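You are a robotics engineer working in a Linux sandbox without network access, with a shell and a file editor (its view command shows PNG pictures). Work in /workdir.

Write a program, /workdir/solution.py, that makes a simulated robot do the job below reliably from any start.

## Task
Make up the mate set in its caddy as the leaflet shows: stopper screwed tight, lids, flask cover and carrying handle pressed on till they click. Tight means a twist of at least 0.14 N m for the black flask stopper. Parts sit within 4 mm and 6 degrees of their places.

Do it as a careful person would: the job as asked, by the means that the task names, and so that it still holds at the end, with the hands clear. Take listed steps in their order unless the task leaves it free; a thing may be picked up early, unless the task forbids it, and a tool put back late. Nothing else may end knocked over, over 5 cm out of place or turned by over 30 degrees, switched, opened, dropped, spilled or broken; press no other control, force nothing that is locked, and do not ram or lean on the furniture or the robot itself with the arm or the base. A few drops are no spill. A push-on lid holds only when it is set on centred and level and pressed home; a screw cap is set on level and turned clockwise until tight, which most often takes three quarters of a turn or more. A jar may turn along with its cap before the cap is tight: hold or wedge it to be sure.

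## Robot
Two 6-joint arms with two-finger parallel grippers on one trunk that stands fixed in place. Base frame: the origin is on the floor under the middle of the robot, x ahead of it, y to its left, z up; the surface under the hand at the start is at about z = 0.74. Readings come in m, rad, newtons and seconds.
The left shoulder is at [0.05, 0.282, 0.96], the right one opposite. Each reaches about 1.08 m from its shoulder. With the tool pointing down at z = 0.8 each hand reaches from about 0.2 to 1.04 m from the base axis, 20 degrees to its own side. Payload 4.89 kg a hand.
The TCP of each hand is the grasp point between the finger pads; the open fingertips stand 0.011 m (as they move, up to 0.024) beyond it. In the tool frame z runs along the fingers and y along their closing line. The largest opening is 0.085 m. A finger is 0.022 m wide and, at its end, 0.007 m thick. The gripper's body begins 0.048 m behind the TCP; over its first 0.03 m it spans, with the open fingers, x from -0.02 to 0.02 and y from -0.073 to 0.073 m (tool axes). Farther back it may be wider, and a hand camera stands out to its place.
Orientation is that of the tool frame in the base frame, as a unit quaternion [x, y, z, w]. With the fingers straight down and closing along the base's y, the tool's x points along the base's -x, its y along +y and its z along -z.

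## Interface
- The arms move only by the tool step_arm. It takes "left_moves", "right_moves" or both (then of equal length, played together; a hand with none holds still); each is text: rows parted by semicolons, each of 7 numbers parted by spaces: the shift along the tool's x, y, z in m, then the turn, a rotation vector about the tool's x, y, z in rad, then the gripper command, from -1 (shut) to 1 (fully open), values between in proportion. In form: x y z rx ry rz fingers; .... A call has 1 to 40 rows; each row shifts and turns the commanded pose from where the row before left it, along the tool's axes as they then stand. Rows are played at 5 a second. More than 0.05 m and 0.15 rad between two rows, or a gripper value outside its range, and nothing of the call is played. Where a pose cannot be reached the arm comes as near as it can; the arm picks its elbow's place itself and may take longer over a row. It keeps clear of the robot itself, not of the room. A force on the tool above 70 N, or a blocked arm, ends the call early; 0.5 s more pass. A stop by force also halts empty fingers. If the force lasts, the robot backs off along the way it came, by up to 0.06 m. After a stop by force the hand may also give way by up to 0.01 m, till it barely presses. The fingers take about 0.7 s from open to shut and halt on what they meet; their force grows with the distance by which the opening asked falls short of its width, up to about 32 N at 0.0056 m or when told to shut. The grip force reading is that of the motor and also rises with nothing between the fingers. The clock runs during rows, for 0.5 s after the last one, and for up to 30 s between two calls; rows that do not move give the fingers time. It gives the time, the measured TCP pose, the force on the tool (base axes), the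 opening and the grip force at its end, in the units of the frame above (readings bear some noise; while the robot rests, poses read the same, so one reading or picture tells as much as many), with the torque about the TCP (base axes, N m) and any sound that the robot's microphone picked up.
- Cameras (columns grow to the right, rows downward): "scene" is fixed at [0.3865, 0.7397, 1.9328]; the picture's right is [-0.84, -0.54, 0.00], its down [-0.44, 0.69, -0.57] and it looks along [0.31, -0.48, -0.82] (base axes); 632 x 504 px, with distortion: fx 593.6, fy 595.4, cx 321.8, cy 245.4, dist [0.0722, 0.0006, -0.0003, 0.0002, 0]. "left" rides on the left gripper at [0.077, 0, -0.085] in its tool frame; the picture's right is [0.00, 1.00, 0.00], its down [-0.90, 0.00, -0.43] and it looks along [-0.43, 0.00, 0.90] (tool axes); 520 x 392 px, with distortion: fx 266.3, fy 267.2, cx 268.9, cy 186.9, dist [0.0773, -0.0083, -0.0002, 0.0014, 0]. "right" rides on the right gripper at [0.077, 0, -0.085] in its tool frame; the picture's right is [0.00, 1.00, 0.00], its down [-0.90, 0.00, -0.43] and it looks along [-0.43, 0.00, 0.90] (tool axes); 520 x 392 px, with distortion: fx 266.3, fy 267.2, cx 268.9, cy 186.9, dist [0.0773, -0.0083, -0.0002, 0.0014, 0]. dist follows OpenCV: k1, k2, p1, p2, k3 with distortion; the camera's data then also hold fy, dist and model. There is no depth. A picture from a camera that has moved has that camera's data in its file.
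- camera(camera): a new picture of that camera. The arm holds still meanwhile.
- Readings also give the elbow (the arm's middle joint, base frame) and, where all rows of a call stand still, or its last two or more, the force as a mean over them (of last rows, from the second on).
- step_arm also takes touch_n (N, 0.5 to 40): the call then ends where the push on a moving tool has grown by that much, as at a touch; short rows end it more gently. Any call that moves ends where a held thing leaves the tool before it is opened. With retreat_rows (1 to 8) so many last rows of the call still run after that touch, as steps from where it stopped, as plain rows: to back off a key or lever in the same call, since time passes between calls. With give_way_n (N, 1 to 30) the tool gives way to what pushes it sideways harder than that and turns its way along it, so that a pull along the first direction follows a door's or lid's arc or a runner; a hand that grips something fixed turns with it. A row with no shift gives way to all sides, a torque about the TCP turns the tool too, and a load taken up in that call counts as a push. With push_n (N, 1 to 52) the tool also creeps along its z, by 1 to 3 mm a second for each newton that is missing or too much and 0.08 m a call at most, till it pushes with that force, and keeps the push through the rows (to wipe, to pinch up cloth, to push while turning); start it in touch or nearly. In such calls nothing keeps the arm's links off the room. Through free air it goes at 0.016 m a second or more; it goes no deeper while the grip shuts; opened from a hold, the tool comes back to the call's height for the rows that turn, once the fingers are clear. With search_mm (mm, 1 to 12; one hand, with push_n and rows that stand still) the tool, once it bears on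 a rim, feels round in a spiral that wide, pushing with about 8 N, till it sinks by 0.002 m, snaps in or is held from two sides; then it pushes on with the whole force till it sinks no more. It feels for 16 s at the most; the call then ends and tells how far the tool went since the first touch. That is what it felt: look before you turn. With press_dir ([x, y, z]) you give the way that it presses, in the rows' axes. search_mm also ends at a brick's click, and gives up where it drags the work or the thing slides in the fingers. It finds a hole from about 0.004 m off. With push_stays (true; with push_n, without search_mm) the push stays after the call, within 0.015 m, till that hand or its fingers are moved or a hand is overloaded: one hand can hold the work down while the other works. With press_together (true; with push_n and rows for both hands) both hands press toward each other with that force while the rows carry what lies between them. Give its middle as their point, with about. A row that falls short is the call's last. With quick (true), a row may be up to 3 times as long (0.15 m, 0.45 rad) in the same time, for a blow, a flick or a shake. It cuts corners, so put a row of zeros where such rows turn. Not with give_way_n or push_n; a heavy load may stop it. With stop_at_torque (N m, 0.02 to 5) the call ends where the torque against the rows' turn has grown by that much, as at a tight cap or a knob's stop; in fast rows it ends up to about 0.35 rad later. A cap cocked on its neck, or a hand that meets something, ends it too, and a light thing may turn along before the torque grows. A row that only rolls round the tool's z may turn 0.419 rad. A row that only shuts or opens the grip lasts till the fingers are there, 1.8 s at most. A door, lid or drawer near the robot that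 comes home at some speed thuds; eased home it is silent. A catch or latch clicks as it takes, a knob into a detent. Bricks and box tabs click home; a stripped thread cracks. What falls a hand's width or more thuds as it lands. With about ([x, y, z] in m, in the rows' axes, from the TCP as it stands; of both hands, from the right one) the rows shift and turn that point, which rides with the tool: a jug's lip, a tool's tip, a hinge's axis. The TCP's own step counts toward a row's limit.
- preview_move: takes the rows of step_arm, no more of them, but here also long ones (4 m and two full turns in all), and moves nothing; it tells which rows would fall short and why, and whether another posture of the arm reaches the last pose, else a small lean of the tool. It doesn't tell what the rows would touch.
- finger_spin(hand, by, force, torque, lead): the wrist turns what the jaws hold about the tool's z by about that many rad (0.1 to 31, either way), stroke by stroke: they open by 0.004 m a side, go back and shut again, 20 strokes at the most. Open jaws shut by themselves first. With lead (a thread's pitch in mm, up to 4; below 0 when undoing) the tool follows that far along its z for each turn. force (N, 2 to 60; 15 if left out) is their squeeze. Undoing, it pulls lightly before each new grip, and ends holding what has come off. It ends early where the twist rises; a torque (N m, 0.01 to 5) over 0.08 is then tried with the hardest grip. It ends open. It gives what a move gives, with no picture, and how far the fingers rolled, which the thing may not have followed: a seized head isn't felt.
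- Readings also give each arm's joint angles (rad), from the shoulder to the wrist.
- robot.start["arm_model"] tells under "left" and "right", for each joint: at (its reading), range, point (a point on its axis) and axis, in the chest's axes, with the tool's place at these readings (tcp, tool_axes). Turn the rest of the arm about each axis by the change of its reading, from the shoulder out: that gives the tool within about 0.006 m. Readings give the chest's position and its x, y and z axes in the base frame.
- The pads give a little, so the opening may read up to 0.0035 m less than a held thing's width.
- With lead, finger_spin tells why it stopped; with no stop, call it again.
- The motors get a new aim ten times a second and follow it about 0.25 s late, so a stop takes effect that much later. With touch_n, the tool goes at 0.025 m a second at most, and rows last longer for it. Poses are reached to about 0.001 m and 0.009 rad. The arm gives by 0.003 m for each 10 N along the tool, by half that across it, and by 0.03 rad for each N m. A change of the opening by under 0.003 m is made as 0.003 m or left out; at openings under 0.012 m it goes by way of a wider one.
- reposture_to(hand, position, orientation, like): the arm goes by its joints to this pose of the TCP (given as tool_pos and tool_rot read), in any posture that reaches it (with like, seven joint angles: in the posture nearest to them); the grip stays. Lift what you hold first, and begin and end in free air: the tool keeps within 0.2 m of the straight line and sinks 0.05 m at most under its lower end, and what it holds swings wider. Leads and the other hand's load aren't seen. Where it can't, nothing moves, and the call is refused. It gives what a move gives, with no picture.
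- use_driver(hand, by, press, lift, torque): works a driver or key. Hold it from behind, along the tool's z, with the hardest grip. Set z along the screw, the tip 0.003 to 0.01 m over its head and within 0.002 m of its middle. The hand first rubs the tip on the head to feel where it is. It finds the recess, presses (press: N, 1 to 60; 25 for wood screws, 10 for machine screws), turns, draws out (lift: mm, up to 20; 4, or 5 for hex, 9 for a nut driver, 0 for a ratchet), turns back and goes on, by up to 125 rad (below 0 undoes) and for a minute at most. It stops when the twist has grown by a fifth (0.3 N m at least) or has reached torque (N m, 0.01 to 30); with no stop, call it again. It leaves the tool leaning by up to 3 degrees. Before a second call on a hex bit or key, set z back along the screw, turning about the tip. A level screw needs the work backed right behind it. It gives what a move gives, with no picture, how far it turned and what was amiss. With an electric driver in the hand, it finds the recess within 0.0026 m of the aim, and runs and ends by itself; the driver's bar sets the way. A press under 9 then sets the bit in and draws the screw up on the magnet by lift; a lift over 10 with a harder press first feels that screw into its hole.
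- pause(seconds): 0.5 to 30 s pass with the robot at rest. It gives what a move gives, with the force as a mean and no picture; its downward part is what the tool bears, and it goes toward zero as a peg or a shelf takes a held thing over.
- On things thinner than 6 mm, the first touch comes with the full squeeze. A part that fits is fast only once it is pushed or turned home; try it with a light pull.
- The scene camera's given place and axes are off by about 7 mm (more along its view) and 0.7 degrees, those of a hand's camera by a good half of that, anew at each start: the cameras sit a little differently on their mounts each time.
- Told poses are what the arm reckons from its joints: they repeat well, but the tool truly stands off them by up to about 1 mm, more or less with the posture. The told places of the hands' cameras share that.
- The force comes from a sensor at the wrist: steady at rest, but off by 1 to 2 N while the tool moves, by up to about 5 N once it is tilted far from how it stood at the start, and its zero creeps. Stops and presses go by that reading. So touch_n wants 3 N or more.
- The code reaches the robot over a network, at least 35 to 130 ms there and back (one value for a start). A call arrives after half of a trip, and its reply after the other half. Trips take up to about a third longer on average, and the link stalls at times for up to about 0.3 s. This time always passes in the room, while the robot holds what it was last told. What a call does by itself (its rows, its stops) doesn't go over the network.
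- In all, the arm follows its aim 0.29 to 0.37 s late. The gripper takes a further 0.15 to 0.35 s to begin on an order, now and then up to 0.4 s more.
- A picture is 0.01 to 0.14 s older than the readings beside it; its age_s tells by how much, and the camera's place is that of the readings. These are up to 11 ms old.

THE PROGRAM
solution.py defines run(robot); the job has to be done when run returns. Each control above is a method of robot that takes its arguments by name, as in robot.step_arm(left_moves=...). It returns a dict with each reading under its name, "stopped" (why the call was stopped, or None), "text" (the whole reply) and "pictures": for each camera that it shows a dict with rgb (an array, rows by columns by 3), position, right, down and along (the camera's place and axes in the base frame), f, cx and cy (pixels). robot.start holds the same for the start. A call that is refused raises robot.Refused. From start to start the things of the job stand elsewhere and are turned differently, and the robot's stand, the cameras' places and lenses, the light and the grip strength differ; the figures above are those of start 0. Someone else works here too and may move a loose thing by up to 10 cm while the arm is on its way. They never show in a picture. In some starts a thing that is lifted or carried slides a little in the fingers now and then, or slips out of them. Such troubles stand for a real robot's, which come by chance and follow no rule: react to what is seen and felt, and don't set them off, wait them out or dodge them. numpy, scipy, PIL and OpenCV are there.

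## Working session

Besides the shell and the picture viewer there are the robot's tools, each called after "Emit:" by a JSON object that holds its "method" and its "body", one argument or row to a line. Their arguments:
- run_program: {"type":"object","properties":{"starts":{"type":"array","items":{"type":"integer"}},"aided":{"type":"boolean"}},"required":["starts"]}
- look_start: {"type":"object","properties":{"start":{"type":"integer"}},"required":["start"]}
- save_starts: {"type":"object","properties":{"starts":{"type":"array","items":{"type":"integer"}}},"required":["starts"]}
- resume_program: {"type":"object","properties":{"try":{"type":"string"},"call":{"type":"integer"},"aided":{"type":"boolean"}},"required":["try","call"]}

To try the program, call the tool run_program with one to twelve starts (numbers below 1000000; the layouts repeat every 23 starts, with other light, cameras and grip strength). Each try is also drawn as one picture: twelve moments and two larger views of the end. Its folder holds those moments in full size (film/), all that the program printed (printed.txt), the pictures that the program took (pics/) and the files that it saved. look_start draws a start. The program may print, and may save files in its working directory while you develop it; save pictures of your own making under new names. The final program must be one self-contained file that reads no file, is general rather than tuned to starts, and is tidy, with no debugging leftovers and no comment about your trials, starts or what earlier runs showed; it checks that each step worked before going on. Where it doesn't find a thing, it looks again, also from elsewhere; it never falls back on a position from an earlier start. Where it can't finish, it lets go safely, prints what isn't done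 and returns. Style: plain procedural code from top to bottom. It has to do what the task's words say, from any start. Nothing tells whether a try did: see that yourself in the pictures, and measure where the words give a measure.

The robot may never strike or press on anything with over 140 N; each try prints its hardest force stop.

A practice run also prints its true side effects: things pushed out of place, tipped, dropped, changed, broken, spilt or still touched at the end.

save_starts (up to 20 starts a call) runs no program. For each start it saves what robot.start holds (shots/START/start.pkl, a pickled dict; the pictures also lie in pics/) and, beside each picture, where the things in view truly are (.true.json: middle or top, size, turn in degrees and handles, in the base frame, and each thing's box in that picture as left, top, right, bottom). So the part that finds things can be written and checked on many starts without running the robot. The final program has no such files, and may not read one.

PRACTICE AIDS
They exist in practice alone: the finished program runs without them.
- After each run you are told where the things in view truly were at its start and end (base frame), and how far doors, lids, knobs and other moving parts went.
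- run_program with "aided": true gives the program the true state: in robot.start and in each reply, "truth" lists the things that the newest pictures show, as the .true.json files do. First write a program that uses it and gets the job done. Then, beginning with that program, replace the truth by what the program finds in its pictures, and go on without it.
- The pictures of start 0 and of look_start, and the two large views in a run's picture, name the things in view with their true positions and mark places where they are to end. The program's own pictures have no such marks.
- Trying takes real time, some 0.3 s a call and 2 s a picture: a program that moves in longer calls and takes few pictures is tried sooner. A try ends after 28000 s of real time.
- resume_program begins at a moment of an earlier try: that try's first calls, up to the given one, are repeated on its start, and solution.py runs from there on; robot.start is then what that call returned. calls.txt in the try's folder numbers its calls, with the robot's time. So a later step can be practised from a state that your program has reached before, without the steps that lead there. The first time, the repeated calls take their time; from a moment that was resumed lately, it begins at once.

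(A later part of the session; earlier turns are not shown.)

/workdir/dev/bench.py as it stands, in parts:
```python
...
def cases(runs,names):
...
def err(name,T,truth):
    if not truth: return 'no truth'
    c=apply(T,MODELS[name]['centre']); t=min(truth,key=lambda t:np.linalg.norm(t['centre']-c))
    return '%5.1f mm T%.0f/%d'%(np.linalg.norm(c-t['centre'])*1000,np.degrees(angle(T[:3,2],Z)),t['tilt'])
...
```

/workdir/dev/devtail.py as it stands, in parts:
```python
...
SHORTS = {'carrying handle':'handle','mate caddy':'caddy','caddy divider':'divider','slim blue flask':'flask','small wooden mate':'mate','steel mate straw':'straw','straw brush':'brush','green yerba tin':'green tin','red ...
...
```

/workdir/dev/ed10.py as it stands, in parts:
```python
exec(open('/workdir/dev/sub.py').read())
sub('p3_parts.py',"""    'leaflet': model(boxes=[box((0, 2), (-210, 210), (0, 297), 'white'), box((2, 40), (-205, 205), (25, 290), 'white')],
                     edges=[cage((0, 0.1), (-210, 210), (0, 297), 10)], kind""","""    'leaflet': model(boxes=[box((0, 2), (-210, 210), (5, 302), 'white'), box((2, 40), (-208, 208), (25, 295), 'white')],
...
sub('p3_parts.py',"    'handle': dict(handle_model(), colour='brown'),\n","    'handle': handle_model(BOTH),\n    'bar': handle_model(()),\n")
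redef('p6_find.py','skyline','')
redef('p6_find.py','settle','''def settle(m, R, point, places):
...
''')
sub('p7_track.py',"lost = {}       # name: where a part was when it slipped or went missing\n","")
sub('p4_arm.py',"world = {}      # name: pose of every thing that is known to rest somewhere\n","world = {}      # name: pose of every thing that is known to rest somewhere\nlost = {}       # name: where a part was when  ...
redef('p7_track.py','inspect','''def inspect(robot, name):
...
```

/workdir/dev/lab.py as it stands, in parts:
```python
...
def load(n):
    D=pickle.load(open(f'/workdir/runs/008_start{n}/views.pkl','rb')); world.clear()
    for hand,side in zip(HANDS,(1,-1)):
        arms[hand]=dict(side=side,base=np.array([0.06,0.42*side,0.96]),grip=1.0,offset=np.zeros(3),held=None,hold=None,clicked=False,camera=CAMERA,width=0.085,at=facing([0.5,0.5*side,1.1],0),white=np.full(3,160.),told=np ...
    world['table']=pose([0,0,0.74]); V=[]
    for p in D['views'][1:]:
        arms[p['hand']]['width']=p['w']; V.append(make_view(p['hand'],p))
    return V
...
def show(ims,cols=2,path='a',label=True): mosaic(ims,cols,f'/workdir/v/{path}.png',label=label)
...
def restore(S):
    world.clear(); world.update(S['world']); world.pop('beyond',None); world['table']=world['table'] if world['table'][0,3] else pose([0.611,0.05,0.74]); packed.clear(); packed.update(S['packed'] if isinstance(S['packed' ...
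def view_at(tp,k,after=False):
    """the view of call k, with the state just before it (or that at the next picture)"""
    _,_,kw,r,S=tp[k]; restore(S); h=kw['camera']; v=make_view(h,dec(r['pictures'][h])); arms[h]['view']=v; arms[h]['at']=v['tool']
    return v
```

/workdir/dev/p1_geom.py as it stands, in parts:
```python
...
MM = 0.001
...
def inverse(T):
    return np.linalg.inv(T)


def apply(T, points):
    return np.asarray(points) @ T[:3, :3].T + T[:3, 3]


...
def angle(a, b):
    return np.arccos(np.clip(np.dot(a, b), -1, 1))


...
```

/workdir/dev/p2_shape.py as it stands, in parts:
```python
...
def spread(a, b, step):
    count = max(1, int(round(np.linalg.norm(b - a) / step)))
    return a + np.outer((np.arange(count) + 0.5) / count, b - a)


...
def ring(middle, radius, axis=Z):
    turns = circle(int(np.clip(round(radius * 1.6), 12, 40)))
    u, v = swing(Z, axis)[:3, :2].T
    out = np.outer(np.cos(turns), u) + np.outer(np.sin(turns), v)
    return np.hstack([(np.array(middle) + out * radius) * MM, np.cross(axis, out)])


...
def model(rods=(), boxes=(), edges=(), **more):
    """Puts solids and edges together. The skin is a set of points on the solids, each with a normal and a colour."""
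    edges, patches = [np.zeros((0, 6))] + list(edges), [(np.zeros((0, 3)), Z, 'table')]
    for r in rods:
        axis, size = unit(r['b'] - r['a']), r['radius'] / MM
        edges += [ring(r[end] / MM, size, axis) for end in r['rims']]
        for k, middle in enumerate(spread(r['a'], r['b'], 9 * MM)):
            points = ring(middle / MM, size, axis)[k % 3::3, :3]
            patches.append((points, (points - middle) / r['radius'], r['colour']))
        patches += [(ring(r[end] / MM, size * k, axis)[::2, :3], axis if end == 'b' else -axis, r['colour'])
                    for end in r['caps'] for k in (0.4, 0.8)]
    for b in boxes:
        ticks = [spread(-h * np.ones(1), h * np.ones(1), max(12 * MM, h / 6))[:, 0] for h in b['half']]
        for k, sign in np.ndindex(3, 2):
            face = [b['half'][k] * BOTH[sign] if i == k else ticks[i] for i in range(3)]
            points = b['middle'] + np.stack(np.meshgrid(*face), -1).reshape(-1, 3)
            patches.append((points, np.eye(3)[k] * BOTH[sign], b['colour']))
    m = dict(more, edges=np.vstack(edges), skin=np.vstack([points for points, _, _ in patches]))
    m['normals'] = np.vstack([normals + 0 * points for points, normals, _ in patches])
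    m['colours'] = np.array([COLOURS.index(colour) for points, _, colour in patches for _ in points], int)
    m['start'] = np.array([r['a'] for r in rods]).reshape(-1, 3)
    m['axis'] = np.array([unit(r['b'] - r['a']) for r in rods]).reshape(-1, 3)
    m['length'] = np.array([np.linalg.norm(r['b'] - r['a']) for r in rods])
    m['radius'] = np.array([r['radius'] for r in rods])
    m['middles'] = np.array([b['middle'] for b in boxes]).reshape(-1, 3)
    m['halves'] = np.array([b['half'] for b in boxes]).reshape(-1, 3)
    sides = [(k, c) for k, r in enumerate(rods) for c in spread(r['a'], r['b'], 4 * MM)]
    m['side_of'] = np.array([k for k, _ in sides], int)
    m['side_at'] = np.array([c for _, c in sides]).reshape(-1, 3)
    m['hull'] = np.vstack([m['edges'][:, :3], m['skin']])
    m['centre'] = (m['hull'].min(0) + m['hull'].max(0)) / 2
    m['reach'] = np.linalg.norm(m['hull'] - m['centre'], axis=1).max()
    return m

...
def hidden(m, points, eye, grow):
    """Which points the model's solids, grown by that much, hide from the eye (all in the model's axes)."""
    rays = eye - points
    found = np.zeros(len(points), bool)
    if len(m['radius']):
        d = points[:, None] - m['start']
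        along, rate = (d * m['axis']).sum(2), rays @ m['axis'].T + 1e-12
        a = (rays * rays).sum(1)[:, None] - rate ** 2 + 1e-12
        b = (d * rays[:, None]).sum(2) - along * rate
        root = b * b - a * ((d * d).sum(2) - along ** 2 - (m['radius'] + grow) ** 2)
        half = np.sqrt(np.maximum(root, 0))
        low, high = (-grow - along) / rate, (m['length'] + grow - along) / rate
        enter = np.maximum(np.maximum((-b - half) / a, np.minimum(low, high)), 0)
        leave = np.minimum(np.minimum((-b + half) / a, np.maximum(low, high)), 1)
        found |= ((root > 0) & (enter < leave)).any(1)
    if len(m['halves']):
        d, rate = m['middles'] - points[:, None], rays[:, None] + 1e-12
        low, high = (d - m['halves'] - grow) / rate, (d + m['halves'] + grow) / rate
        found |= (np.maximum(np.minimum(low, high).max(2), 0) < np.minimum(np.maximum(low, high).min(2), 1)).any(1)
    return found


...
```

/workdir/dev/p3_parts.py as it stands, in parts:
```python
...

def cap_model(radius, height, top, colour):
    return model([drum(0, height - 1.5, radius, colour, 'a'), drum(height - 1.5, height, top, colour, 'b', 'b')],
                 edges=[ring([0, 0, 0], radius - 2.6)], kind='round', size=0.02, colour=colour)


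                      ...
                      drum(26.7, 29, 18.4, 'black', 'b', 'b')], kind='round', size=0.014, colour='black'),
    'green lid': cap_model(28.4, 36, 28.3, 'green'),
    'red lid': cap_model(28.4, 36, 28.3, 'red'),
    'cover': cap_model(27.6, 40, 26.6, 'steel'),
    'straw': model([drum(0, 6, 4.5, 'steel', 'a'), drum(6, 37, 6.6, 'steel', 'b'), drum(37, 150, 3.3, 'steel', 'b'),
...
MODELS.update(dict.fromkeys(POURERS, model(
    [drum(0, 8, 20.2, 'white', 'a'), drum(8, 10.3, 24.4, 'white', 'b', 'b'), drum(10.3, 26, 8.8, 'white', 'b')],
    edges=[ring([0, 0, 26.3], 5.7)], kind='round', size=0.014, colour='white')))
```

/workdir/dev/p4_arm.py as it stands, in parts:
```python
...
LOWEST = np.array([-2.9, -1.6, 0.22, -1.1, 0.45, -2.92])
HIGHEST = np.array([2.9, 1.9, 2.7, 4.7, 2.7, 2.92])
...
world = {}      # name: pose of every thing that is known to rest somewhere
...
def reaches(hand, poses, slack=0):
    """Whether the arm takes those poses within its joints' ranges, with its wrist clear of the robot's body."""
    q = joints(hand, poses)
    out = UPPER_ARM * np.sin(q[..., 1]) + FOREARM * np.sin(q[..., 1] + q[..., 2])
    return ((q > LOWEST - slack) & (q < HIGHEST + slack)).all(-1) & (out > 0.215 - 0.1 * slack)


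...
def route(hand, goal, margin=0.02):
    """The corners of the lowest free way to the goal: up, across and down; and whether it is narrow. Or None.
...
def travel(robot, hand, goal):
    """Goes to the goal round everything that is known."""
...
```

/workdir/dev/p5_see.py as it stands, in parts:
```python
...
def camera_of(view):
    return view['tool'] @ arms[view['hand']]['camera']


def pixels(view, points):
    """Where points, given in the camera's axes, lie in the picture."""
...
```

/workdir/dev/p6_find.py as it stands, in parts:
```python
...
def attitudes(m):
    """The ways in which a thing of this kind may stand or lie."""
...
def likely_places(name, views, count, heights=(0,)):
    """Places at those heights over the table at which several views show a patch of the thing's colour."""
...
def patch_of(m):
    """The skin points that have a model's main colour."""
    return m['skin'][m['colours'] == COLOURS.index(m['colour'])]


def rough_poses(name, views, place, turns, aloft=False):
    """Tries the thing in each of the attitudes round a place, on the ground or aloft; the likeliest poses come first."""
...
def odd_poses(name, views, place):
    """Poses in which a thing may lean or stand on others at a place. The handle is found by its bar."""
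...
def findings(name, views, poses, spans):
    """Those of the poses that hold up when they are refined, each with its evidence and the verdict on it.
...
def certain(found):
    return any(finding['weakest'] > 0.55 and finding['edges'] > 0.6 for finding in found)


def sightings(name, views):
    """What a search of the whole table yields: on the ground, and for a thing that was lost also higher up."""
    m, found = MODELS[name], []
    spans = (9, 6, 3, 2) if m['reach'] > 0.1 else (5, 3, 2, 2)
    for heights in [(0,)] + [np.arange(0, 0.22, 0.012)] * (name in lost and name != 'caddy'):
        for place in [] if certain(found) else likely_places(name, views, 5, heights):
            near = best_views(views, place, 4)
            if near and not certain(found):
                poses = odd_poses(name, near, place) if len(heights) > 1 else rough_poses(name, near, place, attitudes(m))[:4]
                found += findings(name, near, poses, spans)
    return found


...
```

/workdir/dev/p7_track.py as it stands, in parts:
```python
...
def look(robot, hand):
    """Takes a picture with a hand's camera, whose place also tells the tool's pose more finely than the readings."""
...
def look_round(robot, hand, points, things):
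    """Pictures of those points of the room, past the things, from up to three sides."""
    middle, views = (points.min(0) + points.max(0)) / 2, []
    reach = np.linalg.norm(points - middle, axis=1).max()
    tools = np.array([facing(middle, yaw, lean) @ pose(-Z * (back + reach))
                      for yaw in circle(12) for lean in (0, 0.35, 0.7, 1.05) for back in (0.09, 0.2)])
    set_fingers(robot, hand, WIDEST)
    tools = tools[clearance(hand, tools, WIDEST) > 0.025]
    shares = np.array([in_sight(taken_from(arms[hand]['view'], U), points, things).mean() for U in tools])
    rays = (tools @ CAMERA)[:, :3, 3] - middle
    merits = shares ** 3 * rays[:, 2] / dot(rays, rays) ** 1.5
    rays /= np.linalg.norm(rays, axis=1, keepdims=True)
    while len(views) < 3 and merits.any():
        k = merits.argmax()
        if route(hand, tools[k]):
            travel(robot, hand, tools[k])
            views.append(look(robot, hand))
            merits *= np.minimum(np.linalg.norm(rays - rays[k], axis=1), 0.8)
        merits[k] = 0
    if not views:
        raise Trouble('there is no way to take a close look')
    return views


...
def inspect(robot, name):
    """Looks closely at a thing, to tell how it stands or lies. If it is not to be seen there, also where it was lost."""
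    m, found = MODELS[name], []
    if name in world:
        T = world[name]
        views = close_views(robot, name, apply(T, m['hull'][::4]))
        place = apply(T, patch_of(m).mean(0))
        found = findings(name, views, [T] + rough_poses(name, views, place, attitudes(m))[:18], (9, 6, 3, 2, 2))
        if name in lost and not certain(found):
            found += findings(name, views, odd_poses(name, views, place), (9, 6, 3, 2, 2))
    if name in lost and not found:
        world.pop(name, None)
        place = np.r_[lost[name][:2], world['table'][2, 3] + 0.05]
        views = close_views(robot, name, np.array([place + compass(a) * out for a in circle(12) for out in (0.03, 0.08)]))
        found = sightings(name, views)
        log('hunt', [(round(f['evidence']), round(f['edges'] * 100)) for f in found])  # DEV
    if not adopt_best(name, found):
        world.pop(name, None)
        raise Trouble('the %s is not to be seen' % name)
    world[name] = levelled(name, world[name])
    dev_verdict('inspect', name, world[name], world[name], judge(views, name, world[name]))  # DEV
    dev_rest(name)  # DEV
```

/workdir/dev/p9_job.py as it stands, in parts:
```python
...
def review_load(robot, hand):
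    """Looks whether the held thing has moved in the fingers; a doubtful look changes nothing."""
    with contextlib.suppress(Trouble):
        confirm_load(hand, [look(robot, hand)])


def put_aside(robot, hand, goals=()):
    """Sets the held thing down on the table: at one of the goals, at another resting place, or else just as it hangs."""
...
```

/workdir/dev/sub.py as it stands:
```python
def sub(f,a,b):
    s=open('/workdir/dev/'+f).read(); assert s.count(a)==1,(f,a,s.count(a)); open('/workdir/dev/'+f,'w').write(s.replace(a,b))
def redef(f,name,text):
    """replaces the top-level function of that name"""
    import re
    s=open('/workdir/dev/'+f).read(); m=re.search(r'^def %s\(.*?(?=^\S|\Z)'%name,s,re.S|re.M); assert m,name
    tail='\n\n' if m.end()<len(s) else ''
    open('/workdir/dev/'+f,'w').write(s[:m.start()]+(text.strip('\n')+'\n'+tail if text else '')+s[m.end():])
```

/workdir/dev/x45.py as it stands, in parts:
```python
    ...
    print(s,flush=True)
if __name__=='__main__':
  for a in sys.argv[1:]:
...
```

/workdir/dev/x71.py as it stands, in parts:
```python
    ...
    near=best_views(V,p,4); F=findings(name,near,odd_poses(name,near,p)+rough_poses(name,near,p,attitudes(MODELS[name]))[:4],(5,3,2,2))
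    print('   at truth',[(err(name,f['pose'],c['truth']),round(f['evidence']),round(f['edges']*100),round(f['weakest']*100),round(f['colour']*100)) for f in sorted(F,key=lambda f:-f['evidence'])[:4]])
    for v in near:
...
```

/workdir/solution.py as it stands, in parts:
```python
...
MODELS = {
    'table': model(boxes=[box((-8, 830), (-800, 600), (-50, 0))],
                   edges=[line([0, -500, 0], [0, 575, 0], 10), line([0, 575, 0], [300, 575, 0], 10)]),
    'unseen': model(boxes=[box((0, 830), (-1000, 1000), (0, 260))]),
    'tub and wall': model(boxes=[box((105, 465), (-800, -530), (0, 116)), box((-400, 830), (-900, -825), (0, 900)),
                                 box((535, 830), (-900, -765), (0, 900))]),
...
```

```bash
cd /workdir/dev; cp p*.py /workdir/backup/ ; cat > ed11.py <<'E'
exec(open('/workdir/dev/sub.py').read())
sub('p6_find.py',"likely_places(name, views, 5, heights)","likely_places(name, views, 5 if len(heights) == 1 else 10, heights)")
sub('p7_track.py',"""            found += findings(name, views, odd_poses(name, views, place), (9, 6, 3, 2, 2))
""","""            found += findings(name, views, odd_poses(name, views, place), (9, 6, 3, 2, 2))
        if name in lost and not certain(found):
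            found += sightings(name, views)
""")
sub('p4_arm.py',"""    return ((q > LOWEST - slack) & (q < HIGHEST + slack)).all(-1) & (out > 0.215 - 0.1 * slack)
""","""    folded = (q[..., 4] > 2.5 + slack) & (q[..., 3] > 1.8)
    return ((q > LOWEST - slack) & (q < HIGHEST + slack)).all(-1) & (out > 0.215 - 0.1 * slack) & ~folded
""")
sub('p7_track.py',"""        if route(hand, tools[k]):
            travel(robot, hand, tools[k])
            views.append(look(robot, hand))
            merits *= np.minimum(np.linalg.norm(rays - rays[k], axis=1), 0.8)
""","""        with contextlib.suppress(Trouble):
            travel(robot, hand, tools[k])
            views.append(look(robot, hand))
            merits *= np.minimum(np.linalg.norm(rays - rays[k], axis=1), 0.8)
""")
E
python ed11.py; cat lab.py; cat build.py; cat > x73.py <<'E'
# x73.py names: dumps the close views of each inspect event to dev/insp/N.pkl
exec(open('/workdir/dev/bench.py').read())
os.makedirs('/workdir/dev/insp',exist_ok=True)
seen=set(); n=0
for run,name,tp,ks,hunt,truth,line in cases(['025','026'],list(set(SHORTS.values()))):
    if not truth: continue
    ks=ks[:3]; S=tp[ks[0]][4]
    if name not in S['world']: continue
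    key=(run,name,tuple(tuple(t['centre']) for t in truth))
    if key in seen: continue
    seen.add(key)
    pickle.dump(dict(run=run,name=name,entries={k:tp[k] for k in ks},truth=truth,line=line),open('/workdir/dev/insp/%d.pkl'%n,'wb'))
    print(n,run,ks[0],name,[t['tilt'] for t in truth],line[-40:],flush=True); n+=1
E
export OMP_NUM_THREADS=1 OPENBLAS_NUM_THREADS=1; python build.py dev; time python x73.py > insp.txt; wc -l insp.txt; grep -E "pourer|cover" insp.txt
```

```text
# dev helpers: load the sources and saved surveys
import pickle,sys,time,glob,json
sys.path.insert(0,'/workdir/dev'); sys.path.insert(0,'/workdir')
for f in sorted(glob.glob('/workdir/dev/p[0-9]_*.py')): exec(compile(open(f).read(),f,'exec'))
exec(open('/workdir/dev/devtail.py').read())
from mos import mosaic
import os
def truth(i):
    d={}
    for c in ['scene','left','right']:
        for t in json.load(open(f'/workdir/shots/{i%23}/pics/000_{c}.true.json'))['things']: d[(t['name'],tuple(t['centre']))]=t
    return list(d.values())
SHORT={'mate caddy':'caddy','caddy divider':'divider','slim blue flask':'flask','small wooden mate':'mate','steel mate straw':'straw','straw brush':'brush','green yerba tin':'green tin','red sugar tin':'red tin','white pourer':'pourer','black flask stopper':'stopper','steel flask cover':'cover','green tin lid':'green lid','red tin lid':'red lid'}
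SURV=[23,24,25,27,29,30,33,34,35,43,44,45]
def load(n):
    D=pickle.load(open(f'/workdir/runs/008_start{n}/views.pkl','rb')); world.clear()
    for hand,side in zip(HANDS,(1,-1)):
        arms[hand]=dict(side=side,base=np.array([0.06,0.42*side,0.96]),grip=1.0,offset=np.zeros(3),held=None,hold=None,clicked=False,camera=CAMERA,width=0.085,at=facing([0.5,0.5*side,1.1],0),white=np.full(3,160.),told=np.eye(4))
    world['table']=pose([0,0,0.74]); V=[]
    for p in D['views'][1:]:
        arms[p['hand']]['width']=p['w']; V.append(make_view(p['hand'],p))
    return V
def overlay(v,things=None,scale=2,crop=None,pads=True):
    im=cv2.resize(np.clip(v['image'],0,255).astype(np.uint8),None,fx=scale,fy=scale,interpolation=cv2.INTER_CUBIC)
    al={**world,**v['loads'],**(things or {})}; S=[]
    for name,T in (things or al).items():
        if 'kind' in MODELS[name]: S.append(edge_marks(v,MODELS[name],T,al)[1])
    if pads: S.append(edge_marks(v,pads_model(v['width']),v['tool'],None)[1])
    S=np.vstack(S)
    for u in S: cv2.circle(im,tuple(np.round(((u+0.5)*scale-0.5)*16).astype(int)),11,(0,255,255),-1,cv2.LINE_AA,4)
    if crop=='auto' and len(S):
        a=np.maximum(S.min(0)-12,0)*scale; b=(S.max(0)+12)*scale; im=im[int(a[1]):int(b[1]),int(a[0]):int(b[0])]
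    elif crop and crop!='auto': im=im[int(crop[1]*scale):int(crop[3]*scale),int(crop[0]*scale):int(crop[2]*scale)]
    return im
def show(ims,cols=2,path='a',label=True): mosaic(ims,cols,f'/workdir/v/{path}.png',label=label)
np.set_printoptions(precision=1,suppress=True,linewidth=170)

def dec(p): return dict(p,rgb=cv2.imdecode(p['rgb'],1))
def tape(run):
    f=open(glob.glob(f'/workdir/runs/{run}*/tape.pkl')[0],'rb'); out={}
    while True:
        try: e=pickle.load(f)
        except Exception: return out
        out[e[0]]=e
def restore(S):
    world.clear(); world.update(S['world']); world.pop('beyond',None); world['table']=world['table'] if world['table'][0,3] else pose([0.611,0.05,0.74]); packed.clear(); packed.update(S['packed'] if isinstance(S['packed'],dict) else {}); arms.clear(); arms.update(copy.deepcopy(S['arms']))
def view_at(tp,k,after=False):
    """the view of call k, with the state just before it (or that at the next picture)"""
    _,_,kw,r,S=tp[k]; restore(S); h=kw['camera']; v=make_view(h,dec(r['pictures'][h])); arms[h]['view']=v; arms[h]['at']=v['tool']
    return v
# build.py dev [resume_state [entry_file]] | final
import sys,glob,re
src=''.join(open(f).read() for f in sorted(glob.glob('/workdir/dev/p[0-9]*_*.py')))
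if sys.argv[1]=='final':
    src=''.join(l for l in src.splitlines(True) if not l.rstrip().endswith('# DEV'))
else:
    src+=open('/workdir/dev/devtail.py').read()+'\nRESUME = %r\nENTRY = finish\n'%(sys.argv[2] if len(sys.argv)>2 else None)
    if len(sys.argv)>3: src+=open(sys.argv[3]).read()
compile(src,'solution.py','exec')
open('/workdir/solution.py','w').write(src); print(len(src.splitlines()),'lines')
2287 lines
264 insp.txt
5 025_start23 532 pourer 1 [18, 0]  759.5] est-true [-1.1  0.9  0.5] T18/18
6 025_start23 681 pourer 1 [0, 0] 7  762.8] est-true [-0.1  1.3 -1.2] T0/0
7 025_start23 752 pourer 2 [0, 0] 9  762.8] est-true [-0.2  1.1 -1.2] T0/0
13 025_start23 1026 cover [13]  766. ] est-true [ 0.3 -0.6 -0. ] T14/13
27 025_start27 933 cover [22]  768. ] est-true [ 0.4 -1.3 -1. ] T19/22
32 025_start30 638 pourer 2 [0, 0] 9  764.7] est-true [-0.8  0.1  0.7] T0/0
41 025_start54 591 pourer 1 [0, 0] 63.   753.1] est-true [0.8 1.  0.1] T0/0
42 025_start54 660 pourer 2 [0, 0] 89.7  764.2] est-true [0.8 1.3 0.2] T0/0
43 025_start54 708 pourer 2 [0, 0] 7  764.2] est-true [-0.   0.3  0.2] T0/0
47 025_start54 890 cover [20]  768. ] est-true [ 0.6 -0.6  0. ] T19/20
61 025_start55 571 pourer 1 [0, 17]  758.9] est-true [ 0.2 -0.2 -0.1] T17/17
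62 025_start55 617 pourer 1 [0, 0] 5  753.1] est-true [ 0.8 -0.5  0.1] T0/0
63 025_start55 667 pourer 1 [0, 0] 6  753.1] est-true [-0.1 -0.6  0.1] T0/0
65 025_start55 772 cover [17]  768. ] est-true [-1.9  0.7  1. ] T17/17
66 025_start55 818 cover [17]  768.6] est-true [-1.1  0.2  0.6] T18/17
83 025_start60 840 cover [0] 495.2 771.3] est-true [0.4 1.2 0.3] T0/0
84 025_start60 884 cover [0] 426.3 771.3] est-true [0.6 1.3 0.3] T0/0
92 025_start70 432 pourer 2 [0, 0] 8  765. ] est-true [-0.4  0.2  1. ] T0/0
106 025_start75 686 pourer 2 [0, 16]  759.4] est-true [-0.1  1.   1.4] T16/16
109 025_start75 777 cover [22]  768.6] est-true [ 0.5 -0.4 -0.4] T22/22
110 025_start75 820 cover [90] 4.1] est-true [ 36.8 595.1 745.1] T53/90
123 026_start13 777 pourer 1 [0, 0] 7  764.3] est-true [ 0.1 -0.7  0.3] T0/0
124 026_start13 850 pourer 2 [21, 0]  760.6] est-true [ 1.  -0.7  0.6] T21/21
127 026_start13 1073 cover [16]  765.6] est-true [-1.7 -0.3 -1.4] T13/16
128 026_start13 1119 cover [90]  778.7] est-true [-2.1 -0.9 -0.3] T88/90
129 026_start13 1149 cover [90]  777.9] est-true [-0.7  0.5 -2.1] T90/90
141 026_start35 674 pourer 1 [0, 0] 9  764.8] est-true [-0.3 -0.9  0.8] T0/0
145 026_start35 835 cover [0]  ] est-true [ 310.5 -509.5   -0. ] T22/0
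146 026_start35 919 cover [0] 497.7 772. ] est-true [0.5 1.7 1. ] T0/0
156 026_start49 664 pourer 1 [0, 0] 83.9  753.1] est-true [1.  1.1 0.1] T0/0
159 026_start49 795 cover [20]  767.3] est-true [ 0.1 -0.3 -1.7] T18/20
160 026_start49 841 cover [0] 3] est-true [ 650.4 -555.4  750.3] T18/0
173 026_start51 809 pourer 1 [16, 0] 5  753.1] est-true [-1.1 -0.5  0.1] T0/0
174 026_start51 842 pourer 2 [16, 0]  759.8] est-true [-0.7 -0.7  1.8] T15/16
175 026_start51 888 pourer 2 [5, 0] .  753.1] est-true [-0.2 -1.  -1.9] T0/5
179 026_start51 1128 cover [0] 543.8 771.2] est-true [1.2 0.8 0.2] T1/0
189 026_start71 789 pourer 2 [0, 0] 5  764.4] est-true [-0.7  0.5  0.4] T0/0
191 026_start71 915 cover [0] 520.9 772. ] est-true [0.8 0.9 1. ] T1/0
192 026_start71 962 cover [180] 60. ] est-true [ 0.1  0.5 -0. ] T180/180
193 026_start71 987 cover [90]  778.8] est-true [ 0.9  1.2 -1.2] T90/90
194 026_start71 1012 cover [0]    771.3] est-true [-1.  -0.   0.3] T0/0
212 026_start79 965 pourer 1 [22, 0]  760.4] est-true [ 0.3 -0.5  0.4] T22/22
213 026_start79 1011 pourer 1 [135, 0]   756.1] est-true [1.2 0.4 0.1] T134/135
214 026_start79 1166 pourer 2 [135, 0] 5  764.3] est-true [ 0.7 -0.5  0.3] T0/0
217 026_start79 1443 cover [180]  760. ] est-true [-1.1  1.  -0. ] T0/180
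218 026_start79 1521 cover [180] 71.8] est-true [-1.   0.5  0.8] T180/180
219 026_start79 1544 cover [90]  779.4] est-true [-0.9  0.8 -0.6] T90/90
231 026_start80 802 pourer 2 [0, 30]  765. ] est-true [ 1.  -0.9  3. ] T29/30
237 026_start80 1063 cover [14]  765.4] est-true [-0.9  0.2 -0.6] T14/14
238 026_start80 1109 cover [0] .1 769.8] est-true [-1.1  0.1 -1.2] T0/0
250 026_start84 650 pourer 1 [0, 0] 1  763.3] est-true [-0.3  0.9 -0.7] T0/0
251 026_start84 700 pourer 1 [0, 0] 6  763.3] est-true [-0.1  1.4 -0.7] T0/0
252 026_start84 727 pourer 2 [0, 0] 4  764.1] est-true [-0.8  0.6  0.1] T0/0
253 026_start84 773 pourer 2 [180, 0] 53.1] est-true [-0.9  1.6  0.1] T180/180
254 026_start84 796 pourer 2 [180, 0] 761.6] est-true [ 3.1 -5.1  8.6] T34/180
255 026_start84 850 pourer 2 [180, 0] 762.4] est-true [ 1.7 -2.   9.4] T18/180
256 026_start84 897 pourer 2 [180, 0] 53.1] est-true [-0.2  1.1  0.1] T180/180
257 026_start84 921 pourer 2 [135, 0]  pourer 2 the pourer 2 is not to be seen
259 026_start84 1136 cover [20]  768.6] est-true [ 0.  -0.3  0.6] T20/20
260 026_start84 1182 cover [180]  770.8] est-true [ 0.6 -0.9 -0.2] T2/180
261 026_start84 1260 cover [180] 70.3] est-true [-0.2 -0.4 -0.7] T180/180
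262 026_start84 1284 cover [90]  777.9] est-true [-0.1 -0.3 -2.1] T90/90
263 026_start84 1307 cover [0] .1 770.3] est-true [ 0.2  0.1 -0.7] T0/0
real	0m8.923s
user	0m6.596s
sys	0m1.851s
```

```bash
cd /workdir/dev; cat > x74.py <<'E'
# x74.py idx...: inspect benchmark on dev/insp; prints the best finding per tilt class
exec(open('/workdir/dev/bench.py').read())
if os.environ.get('PATCH'): exec(open(os.environ['PATCH']).read())
def loadcase(i):
    c=pickle.load(open('/workdir/dev/insp/%d.pkl'%i,'rb')); tp=c['entries']; ks=sorted(tp)
    V=[view_at(tp,k) for k in ks]; restore(tp[ks[0]][4]); return c,V
if __name__=='__main__':
  for i in map(int,sys.argv[1:]):
    c,V=loadcase(i); name=c['name']; T=world[name]; m=MODELS[name]; t0=time.time()
    place=apply(T,patch_of(m).mean(0))
    F=findings(name,V,[T]+rough_poses(name,V,place,attitudes(m))[:18],(9,6,3,2,2))
    if not certain(F): F+=findings(name,V,odd_poses(name,V,place),(9,6,3,2,2))
    if not F: print(i,name,'nothing'); continue
    F.sort(key=lambda f:-f['evidence']); out=[]; seen=[]
    for f in F:
        t=np.degrees(angle(f['pose'][:3,2],Z))
        if all(abs(t-s)>25 for s in seen): seen.append(t); out.append('T%.0f ev%.0f e%.0f w%.0f c%.0f'%(t,f['evidence'],f['edges']*100,f['weakest']*100,f['colour']*100))
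    print(i,name,err(name,F[0]['pose'],c['truth']),'|',' | '.join(out[:3]),'%.0fs'%(time.time()-t0),flush=True)
E
export OMP_NUM_THREADS=1 OPENBLAS_NUM_THREADS=1
(python x74.py 5 6 32 41 61 62 106 124 175 212 213 231 250 253 254 255 256 257 > /tmp/a.txt &  python x74.py 13 27 47 65 83 109 127 128 146 179 192 193 217 218 237 238 260 261 > /tmp/b.txt; wait); cat /tmp/a.txt /tmp/b.txt
cat > x75.py <<'E'
import sys; A=sys.argv[1:]; sys.argv=sys.argv[:1]
exec(open('/workdir/dev/x74.py').read())
ims=[]
for i in map(int,A):
    c,V=loadcase(i); name=c['name']; p=apply(world[name],MODELS[name]['centre'])
    for v in V:
        s=pixels(v,apply(inverse(camera_of(v)),p)); r=int(0.045*266/np.linalg.norm(camera_of(v)[:3,3]-p))
        im=cv2.getRectSubPix(np.clip(v['image'],0,255).astype(np.uint8),(2*r,2*r),tuple(map(float,s)))
        ims.append(cv2.resize(im,(230,230),interpolation=cv2.INTER_CUBIC))
show(ims,6)
E
python x75.py 254 255 217 260 218 83 179 238
```

```text
5 pourer 1   1.5 mm T18/18 | T18 ev38 e84 w78 c63 | T66 ev5 e43 w39 c54 1s
6 pourer 1   1.3 mm T0/0 | T0 ev50 e91 w90 c87 1s
32 pourer 2   1.1 mm T0/0 | T0 ev43 e85 w85 c74 1s
41 pourer 1   1.4 mm T0/0 | T0 ev51 e92 w92 c88 1s
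61 pourer 1   0.3 mm T17/17 | T17 ev40 e80 w77 c78 1s
62 pourer 1   1.1 mm T0/0 | T0 ev50 e91 w90 c89 1s
106 pourer 2   1.7 mm T16/16 | T16 ev47 e87 w83 c90 | T162 ev8 e48 w48 c73 1s
124 pourer 2   1.3 mm T21/21 | T21 ev38 e81 w79 c71 | T162 ev7 e46 w41 c79 | T75 ev6 e40 w35 c67 1s
175 pourer 2   1.5 mm T5/5 | T5 ev42 e80 w78 c86 1s
212 pourer 1   0.7 mm T22/22 | T22 ev36 e78 w73 c67 1s
213 pourer 1   1.3 mm T132/135 | T132 ev21 e68 w63 c71 | T46 ev9 e44 w42 c58 | T21 ev6 e44 w37 c47 3s
231 pourer 2   3.3 mm T29/30 | T29 ev30 e73 w69 c72 | T3 ev8 e44 w42 c58 1s
250 pourer 1   1.0 mm T1/0 | T1 ev47 e88 w85 c83 1s
253 pourer 2   2.6 mm T175/180 | T175 ev27 e82 w78 c72 | T17 ev19 e52 w49 c78 | T56 ev18 e53 w48 c72 1s
254 pourer 2  10.4 mm T34/180 | T34 ev15 e52 w50 c61 | T156 ev14 e60 w58 c56 | T67 ev14 e47 w42 c71 3s
255 pourer 2   9.8 mm T18/180 | T18 ev21 e57 w53 c69 | T57 ev16 e51 w45 c68 | T91 ev11 e48 w43 c72 3s
256 pourer 2   1.9 mm T176/180 | T176 ev26 e81 w77 c53 | T5 ev24 e61 w58 c69 | T57 ev14 e49 w43 c76 1s
257 pourer 2 nothing
13 cover   0.7 mm T14/13 | T14 ev25 e57 w54 c79 | T168 ev11 e46 w43 c58 2s
27 cover   1.6 mm T19/22 | T19 ev24 e57 w53 c78 | T158 ev14 e48 w49 c62 2s
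47 cover   0.8 mm T19/20 | T19 ev28 e64 w63 c78 | T161 ev12 e47 w43 c57 1s
65 cover   2.3 mm T17/17 | T17 ev33 e66 w66 c80 | T163 ev14 e49 w48 c55 1s
83 cover   1.3 mm T1/0 | T1 ev28 e67 w60 c69 | T179 ev11 e47 w47 c49 1s
109 cover   0.8 mm T22/22 | T22 ev27 e61 w59 c77 | T158 ev10 e44 w41 c59 1s
127 cover   2.2 mm T13/16 | T13 ev20 e53 w48 c74 | T165 ev13 e46 w40 c60 4s
128 cover nothing
146 cover   2.3 mm T1/0 | T1 ev20 e55 w52 c68 | T173 ev8 e43 w42 c49 4s
179 cover   1.4 mm T1/0 | T1 ev27 e64 w62 c67 | T177 ev15 e50 w47 c57 1s
192 cover   0.6 mm T180/180 | T180 ev23 e59 w57 c63 | T4 ev21 e55 w52 c70 3s
193 cover   1.6 mm T91/90 | T91 ev21 e60 w58 c71 1s
217 cover   1.7 mm T2/180 | T2 ev26 e63 w58 c62 | T180 ev24 e58 w54 c64 1s
218 cover   1.5 mm T179/180 | T179 ev29 e67 w63 c47 | T2 ev23 e62 w58 c64 1s
237 cover   1.1 mm T14/14 | T14 ev31 e65 w59 c79 | T167 ev17 e53 w50 c61 1s
238 cover   1.3 mm T1/0 | T1 ev30 e69 w63 c71 | T178 ev14 e49 w47 c53 1s
260 cover   1.0 mm T2/180 | T2 ev27 e65 w60 c68 | T180 ev23 e60 w51 c57 1s
261 cover   0.5 mm T179/180 | T179 ev27 e65 w59 c47 | T2 ev23 e63 w54 c66 1s
```

View /workdir/v/a.png

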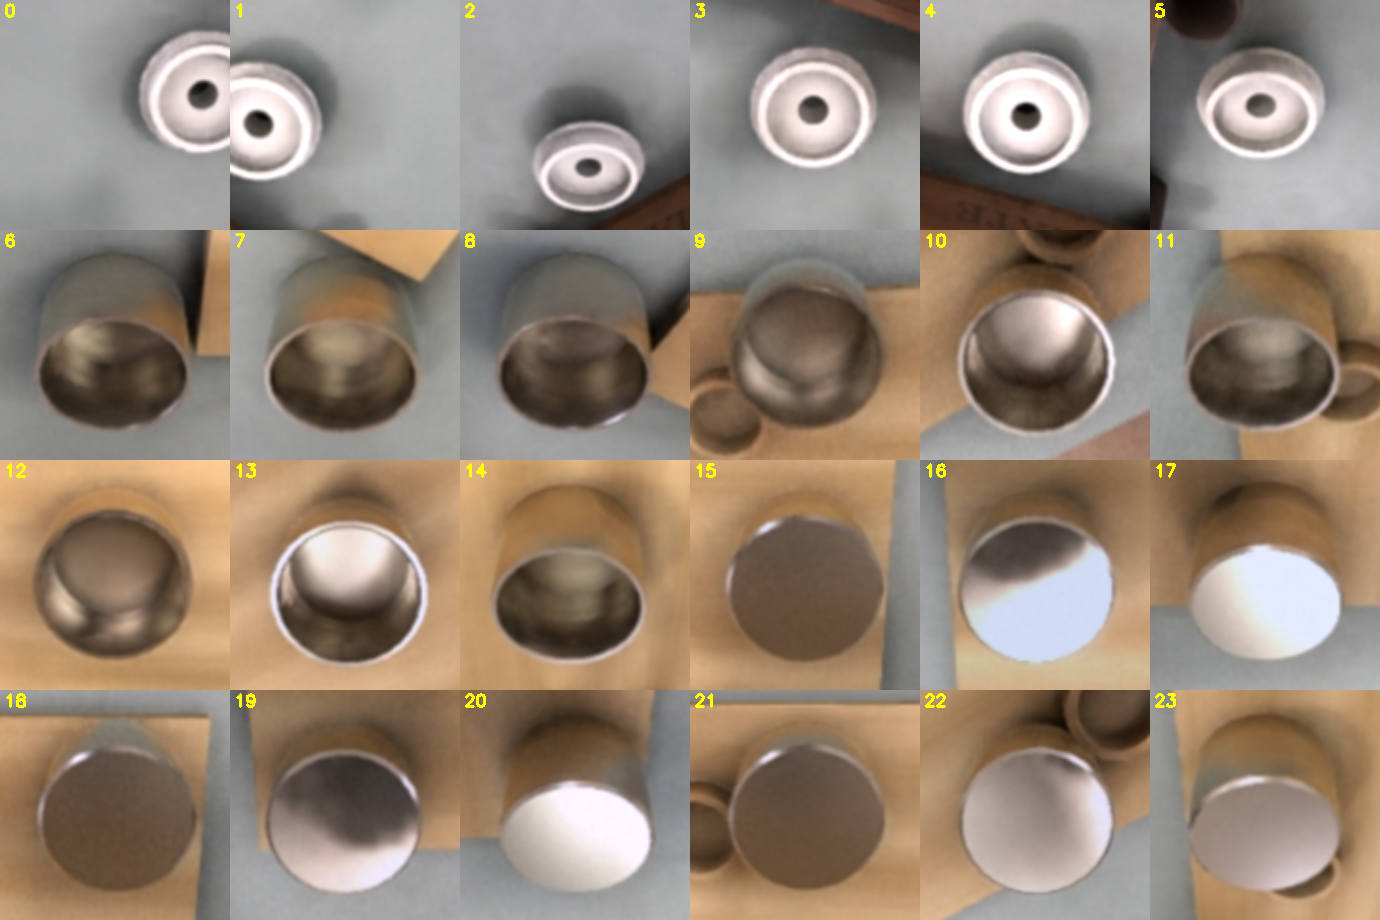

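```bash
cd /workdir/dev; cat > ed12.py <<'E'
exec(open('/workdir/dev/sub.py').read())
redef('p2_shape.py','rod','''
def rod(a, b, radius, colour='table', rims='', caps='', bore=()):
    """A cylinder from a to b. Of its ends ('a', 'b'), rims names those that show an edge and caps the closed ones.

    A hollow one has a bore: a radius and a colour.
    """
    return dict(a=np.array(a) * MM, b=np.array(b) * MM, radius=radius * MM, colour=colour, rims=rims, caps=caps, bore=bore)
''')
redef('p2_shape.py','drum','''
def drum(low, high, radius, colour='table', rims='ab', caps='', x=0, y=0, bore=()):
    return rod([x, y, low], [x, y, high], radius, colour, rims, caps, bore)
''')
sub('p2_shape.py',"""        for k, middle in enumerate(spread(r['a'], r['b'], 9 * MM)):
            points = ring(middle / MM, size, axis)[k % 3::3, :3]
            patches.append((points, (points - middle) / r['radius'], r['colour']))
""","""        edges += [ring(r[end] / MM, r['bore'][0], axis) for end in 'ab' if r['bore']]
        walls = [(size, r['colour'], 1)] + [(*r['bore'], -1)] * bool(r['bore'])
        for (radius, colour, side), (k, middle) in itertools.product(walls, enumerate(spread(r['a'], r['b'], 9 * MM))):
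            points = ring(middle / MM, radius, axis)[k % 3::3, :3]
            patches.append((points, side * (points - middle) / radius / MM, colour))
""")
sub('p2_shape.py',"""    m['radius'] = np.array([r['radius'] for r in rods])
""","""    m['radius'] = np.array([r['radius'] for r in rods])
    m['solid'] = np.array([not r['bore'] for r in rods])
""")
sub('p2_shape.py',"""        enter = np.maximum(np.maximum((-b - half) / a, np.minimum(low, high)), 0)
        leave = np.minimum(np.minimum((-b + half) / a, np.maximum(low, high)), 1)
        found |= ((root > 0) & (enter < leave)).any(1)
""","""        first, last = np.maximum(np.minimum(low, high), 0), np.minimum(np.maximum(low, high), 1)
        enter, leave = np.maximum((-b - half) / a, first), np.minimum((-b + half) / a, last)
        found |= ((root > 0) & (enter < leave) & (m['solid'] | (enter > first) | (leave < last))).any(1)
""")
redef('p3_parts.py','cap_model','''
def cap_model(radius, height, top, colour, inside):
    return model([drum(0, height - 1.5, radius, colour, 'a', bore=(radius - 2.6, inside)),
                  drum(height - 1.5, height, top, colour, 'b', 'b')], kind='round', size=0.02, colour=colour)
''')
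sub('p3_parts.py',"cap_model(28.4, 36, 28.3, 'green')","cap_model(28.4, 36, 28.3, 'green', 'green')")
sub('p3_parts.py',"cap_model(28.4, 36, 28.3, 'red')","cap_model(28.4, 36, 28.3, 'red', 'red')")
sub('p3_parts.py',"cap_model(27.6, 40, 26.6, 'steel')","cap_model(27.6, 40, 26.6, 'steel', 'dark')")
sub('p3_parts.py',"""    [drum(0, 8, 20.2, 'white', 'a'), drum(8, 10.3, 24.4, 'white', 'b', 'b'), drum(10.3, 26, 8.8, 'white', 'b')],
    edges=[ring([0, 0, 26.3], 5.7)], kind""","""    [drum(0, 8, 20.2, 'white', 'a', bore=(17.3, 'white')), drum(8, 10.3, 24.4, 'white', 'b', 'b'), drum(10.3, 26, 8.8, 'white', 'b')],
    edges=[ring([0, 0, 8], 5.7), ring([0, 0, 26.3], 5.7)], kind""")
E
export OMP_NUM_THREADS=1 OPENBLAS_NUM_THREADS=1
L=$(grep -E " lid " insp.txt | cut -d' ' -f1); python x74.py $L > /tmp/lid0.txt
python ed12.py
(python x74.py 5 6 32 41 61 62 106 124 175 212 213 231 250 253 254 255 256 257 > /tmp/a.txt; python x74.py $L > /tmp/lid1.txt) &  python x74.py 13 27 47 65 83 109 127 128 146 179 192 193 217 218 237 238 260 261 > /tmp/b.txt; wait; cat /tmp/a.txt /tmp/b.txt; paste -d'\n' /tmp/lid0.txt /tmp/lid1.txt | cut -c1-110 | grep -vE "T0/0|T1/0" | head -70
```

```text
5 pourer 1   1.5 mm T18/18 | T18 ev38 e84 w78 c63 | T54 ev7 e43 w42 c60 1s
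6 pourer 1   1.3 mm T0/0 | T0 ev50 e91 w90 c87 1s
32 pourer 2   1.1 mm T0/0 | T0 ev43 e85 w85 c74 1s
41 pourer 1   1.4 mm T0/0 | T0 ev51 e92 w92 c88 1s
61 pourer 1   0.3 mm T17/17 | T17 ev40 e80 w77 c78 1s
62 pourer 1   1.0 mm T0/0 | T0 ev50 e91 w90 c89 1s
106 pourer 2   1.7 mm T16/16 | T16 ev47 e87 w83 c90 1s
124 pourer 2   1.3 mm T21/21 | T21 ev38 e82 w79 c71 1s
175 pourer 2   1.5 mm T5/5 | T5 ev42 e80 w78 c86 2s
212 pourer 1   0.7 mm T22/22 | T22 ev36 e78 w72 c66 1s
213 pourer 1   1.4 mm T135/135 | T135 ev42 e76 w75 c59 | T46 ev9 e44 w42 c58 | T20 ev6 e44 w36 c47 4s
231 pourer 2   3.3 mm T29/30 | T29 ev30 e73 w69 c72 1s
250 pourer 1   1.0 mm T1/0 | T1 ev47 e88 w85 c83 1s
253 pourer 2   2.3 mm T177/180 | T177 ev49 e79 w76 c51 | T18 ev20 e53 w51 c78 | T56 ev18 e53 w49 c71 1s
254 pourer 2   5.5 mm T178/180 | T178 ev29 e62 w53 c46 | T152 ev20 e52 w48 c61 | T40 ev13 e47 w45 c68 4s
255 pourer 2   9.8 mm T18/180 | T18 ev21 e57 w53 c69 | T57 ev16 e51 w45 c71 | T90 ev10 e44 w40 c71 3s
256 pourer 2   1.7 mm T177/180 | T177 ev50 e79 w77 c47 | T16 ev22 e59 w53 c69 | T57 ev15 e50 w45 c76 3s
257 pourer 2 nothing
13 cover   0.7 mm T14/13 | T14 ev25 e56 w54 c79 4s
27 cover   1.6 mm T19/22 | T19 ev24 e56 w54 c78 4s
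47 cover   0.8 mm T19/20 | T19 ev28 e65 w64 c77 1s
65 cover   2.3 mm T17/17 | T17 ev33 e66 w65 c80 1s
83 cover   1.3 mm T1/0 | T1 ev28 e66 w59 c69 1s
109 cover   0.8 mm T22/22 | T22 ev26 e61 w59 c77 1s
127 cover   2.2 mm T13/16 | T13 ev20 e52 w48 c73 4s
128 cover nothing
146 cover   2.2 mm T1/0 | T1 ev20 e55 w52 c68 4s
179 cover   1.4 mm T1/0 | T1 ev27 e64 w61 c67 1s
192 cover   1.1 mm T179/180 | T179 ev25 e57 w54 c46 | T4 ev21 e55 w52 c70 3s
193 cover   1.5 mm T91/90 | T91 ev23 e61 w59 c71 1s
217 cover   1.7 mm T2/180 | T2 ev25 e63 w59 c61 | T180 ev22 e52 w51 c61 1s
218 cover   1.9 mm T2/180 | T2 ev23 e62 w57 c64 2s
237 cover   1.1 mm T14/14 | T14 ev31 e65 w60 c78 1s
238 cover   1.3 mm T1/0 | T1 ev30 e68 w63 c71 1s
260 cover   0.7 mm T180/180 | T180 ev28 e60 w56 c46 | T2 ev27 e64 w59 c68 1s
261 cover   0.3 mm T180/180 | T180 ev32 e64 w62 c45 | T2 ev23 e63 w55 c66 1s
10 green lid   1.7 mm T13/13 | T13 ev38 e67 w64 c98 | T170 ev21 e53 w50 c87 1s
10 green lid   1.7 mm T13/13 | T13 ev38 e67 w64 c98 | T170 ev21 e45 w43 c95 1s
11 green lid   2.0 mm T17/17 | T17 ev39 e69 w69 c97 | T163 ev17 e50 w49 c66 1s
11 green lid   2.0 mm T17/17 | T17 ev39 e68 w68 c97 | T162 ev17 e44 w42 c89 1s
23 green lid   0.9 mm T179/180 | T179 ev31 e63 w60 c79 | T2 ev11 e43 w38 c67 1s
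23 green lid   0.9 mm T179/180 | T179 ev27 e55 w52 c58 | T3 ev11 e43 w39 c65 4s
24 green lid   1.3 mm T90/90 | T90 ev36 e69 w67 c97 1s
24 green lid   1.3 mm T90/90 | T90 ev35 e65 w61 c97 1s
33 red lid   1.5 mm T20/21 | T20 ev39 e70 w65 c97 | T159 ev19 e50 w43 c86 1s
33 red lid   1.5 mm T20/21 | T20 ev39 e70 w64 c97 | T161 ev17 e43 w37 c92 1s
34 green lid   1.3 mm T11/13 | T11 ev34 e62 w60 c96 | T167 ev15 e48 w48 c61 1s
34 green lid   1.2 mm T12/13 | T12 ev34 e61 w60 c96 | T168 ev13 e41 w40 c86 1s
46 green lid   1.1 mm T14/15 | T14 ev40 e69 w68 c98 | T167 ev22 e54 w53 c80 1s
46 green lid   1.0 mm T14/15 | T14 ev40 e70 w69 c98 | T167 ev25 e50 w46 c91 1s
64 green lid   0.6 mm T18/19 | T18 ev36 e71 w67 c85 | T162 ev22 e54 w51 c83 1s
64 green lid   0.6 mm T18/19 | T18 ev36 e71 w67 c85 | T164 ev21 e45 w43 c91 1s
80 green lid   0.8 mm T15/16 | T15 ev35 e64 w64 c96 | T165 ev15 e48 w47 c71 1s
80 green lid   0.8 mm T15/16 | T15 ev35 e64 w63 c97 | T165 ev14 e41 w41 c90 1s
81 green lid   1.7 mm T179/180 | T179 ev31 e64 w60 c64 | T3 ev21 e57 w49 c68 1s
81 green lid   1.7 mm T179/180 | T179 ev30 e58 w55 c61 | T4 ev24 e63 w55 c67 1s
82 green lid   0.6 mm T91/90 | T91 ev36 e64 w63 c95 1s
82 green lid   0.6 mm T91/90 | T91 ev38 e65 w63 c92 1s
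93 red lid   1.5 mm T17/17 | T17 ev36 e69 w65 c89 | T163 ev23 e55 w51 c81 1s
93 red lid   1.6 mm T17/17 | T17 ev36 e68 w66 c89 | T166 ev26 e50 w44 c91 1s
94 red lid   2.5 mm T179/180 | T179 ev36 e68 w64 c65 | T4 ev29 e60 w58 c83 1s
94 red lid   2.5 mm T180/180 | T180 ev36 e60 w59 c72 | T4 ev28 e60 w57 c83 1s
95 red lid   0.8 mm T91/90 | T91 ev37 e68 w65 c95 1s
95 red lid   0.8 mm T91/90 | T91 ev37 e66 w64 c87 1s
125 red lid   1.3 mm T20/20 | T20 ev35 e63 w63 c96 | T159 ev17 e49 w47 c74 1s
125 red lid   1.3 mm T20/20 | T20 ev35 e62 w62 c96 | T159 ev20 e44 w41 c89 1s
126 green lid   0.8 mm T20/21 | T20 ev34 e65 w63 c96 | T165 ev14 e46 w46 c80 1s
126 green lid   0.8 mm T20/21 | T20 ev34 e65 w63 c95 1s
142 red lid   0.4 mm T19/20 | T19 ev40 e74 w73 c94 | T161 ev22 e55 w52 c73 1s
142 red lid   0.3 mm T19/20 | T19 ev40 e75 w73 c94 | T161 ev18 e44 w40 c88 1s
143 green lid   1.1 mm T13/14 | T13 ev36 e70 w68 c90 | T167 ev21 e55 w52 c71 1s
143 green lid   1.1 mm T13/14 | T13 ev36 e69 w67 c90 | T167 ev19 e45 w42 c88 1s
144 green lid   0.4 mm T20/20 | T20 ev38 e67 w67 c97 | T161 ev17 e50 w51 c65 1s
144 green lid   0.4 mm T20/20 | T20 ev38 e67 w67 c97 | T161 ev16 e44 w43 c89 2s
157 red lid   0.7 mm T15/15 | T15 ev43 e76 w74 c96 | T165 ev22 e55 w51 c72 1s
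157 red lid   0.7 mm T15/15 | T15 ev43 e76 w74 c97 | T165 ev22 e48 w43 c87 1s
158 green lid   0.8 mm T12/13 | T12 ev41 e72 w67 c94 | T170 ev24 e56 w55 c78 1s
158 green lid   0.8 mm T12/13 | T12 ev41 e72 w68 c94 | T170 ev26 e50 w50 c91 2s
215 green lid   1.2 mm T12/14 | T12 ev30 e57 w54 c97 | T168 ev10 e43 w41 c68 3s
215 green lid   1.2 mm T12/14 | T12 ev31 e57 w54 c97 4s
216 green lid   1.3 mm T89/90 | T89 ev24 e68 w65 c93 | T22 ev10 e42 w34 c87 | T62 ev3 e44 w37 c50 1s
216 green lid   1.2 mm T89/90 | T89 ev25 e69 w67 c93 | T20 ev10 e42 w34 c87 | T62 ev4 e49 w47 c46 1s
232 red lid   3.8 mm T90/90 | T90 ev37 e76 w74 c96 1s
232 red lid   3.8 mm T90/90 | T90 ev36 e72 w68 c96 1s
234 green lid   3.0 mm T3/0 | T3 ev24 e57 w50 c79 | T175 ev15 e48 w46 c78 3s
234 green lid   3.0 mm T3/0 | T3 ev24 e57 w50 c78 | T175 ev10 e40 w38 c75 4s
235 green lid   3.6 mm T3/0 | T3 ev25 e57 w51 c78 | T175 ev15 e48 w48 c74 3s
235 green lid   3.8 mm T3/0 | T3 ev24 e56 w51 c77 | T177 ev11 e41 w37 c77 3s
258 green lid   1.8 mm T12/15 | T12 ev35 e63 w59 c97 | T167 ev18 e51 w48 c76 1s
258 green lid   1.8 mm T12/15 | T12 ev35 e63 w59 c97 | T167 ev19 e45 w43 c91 1s
```

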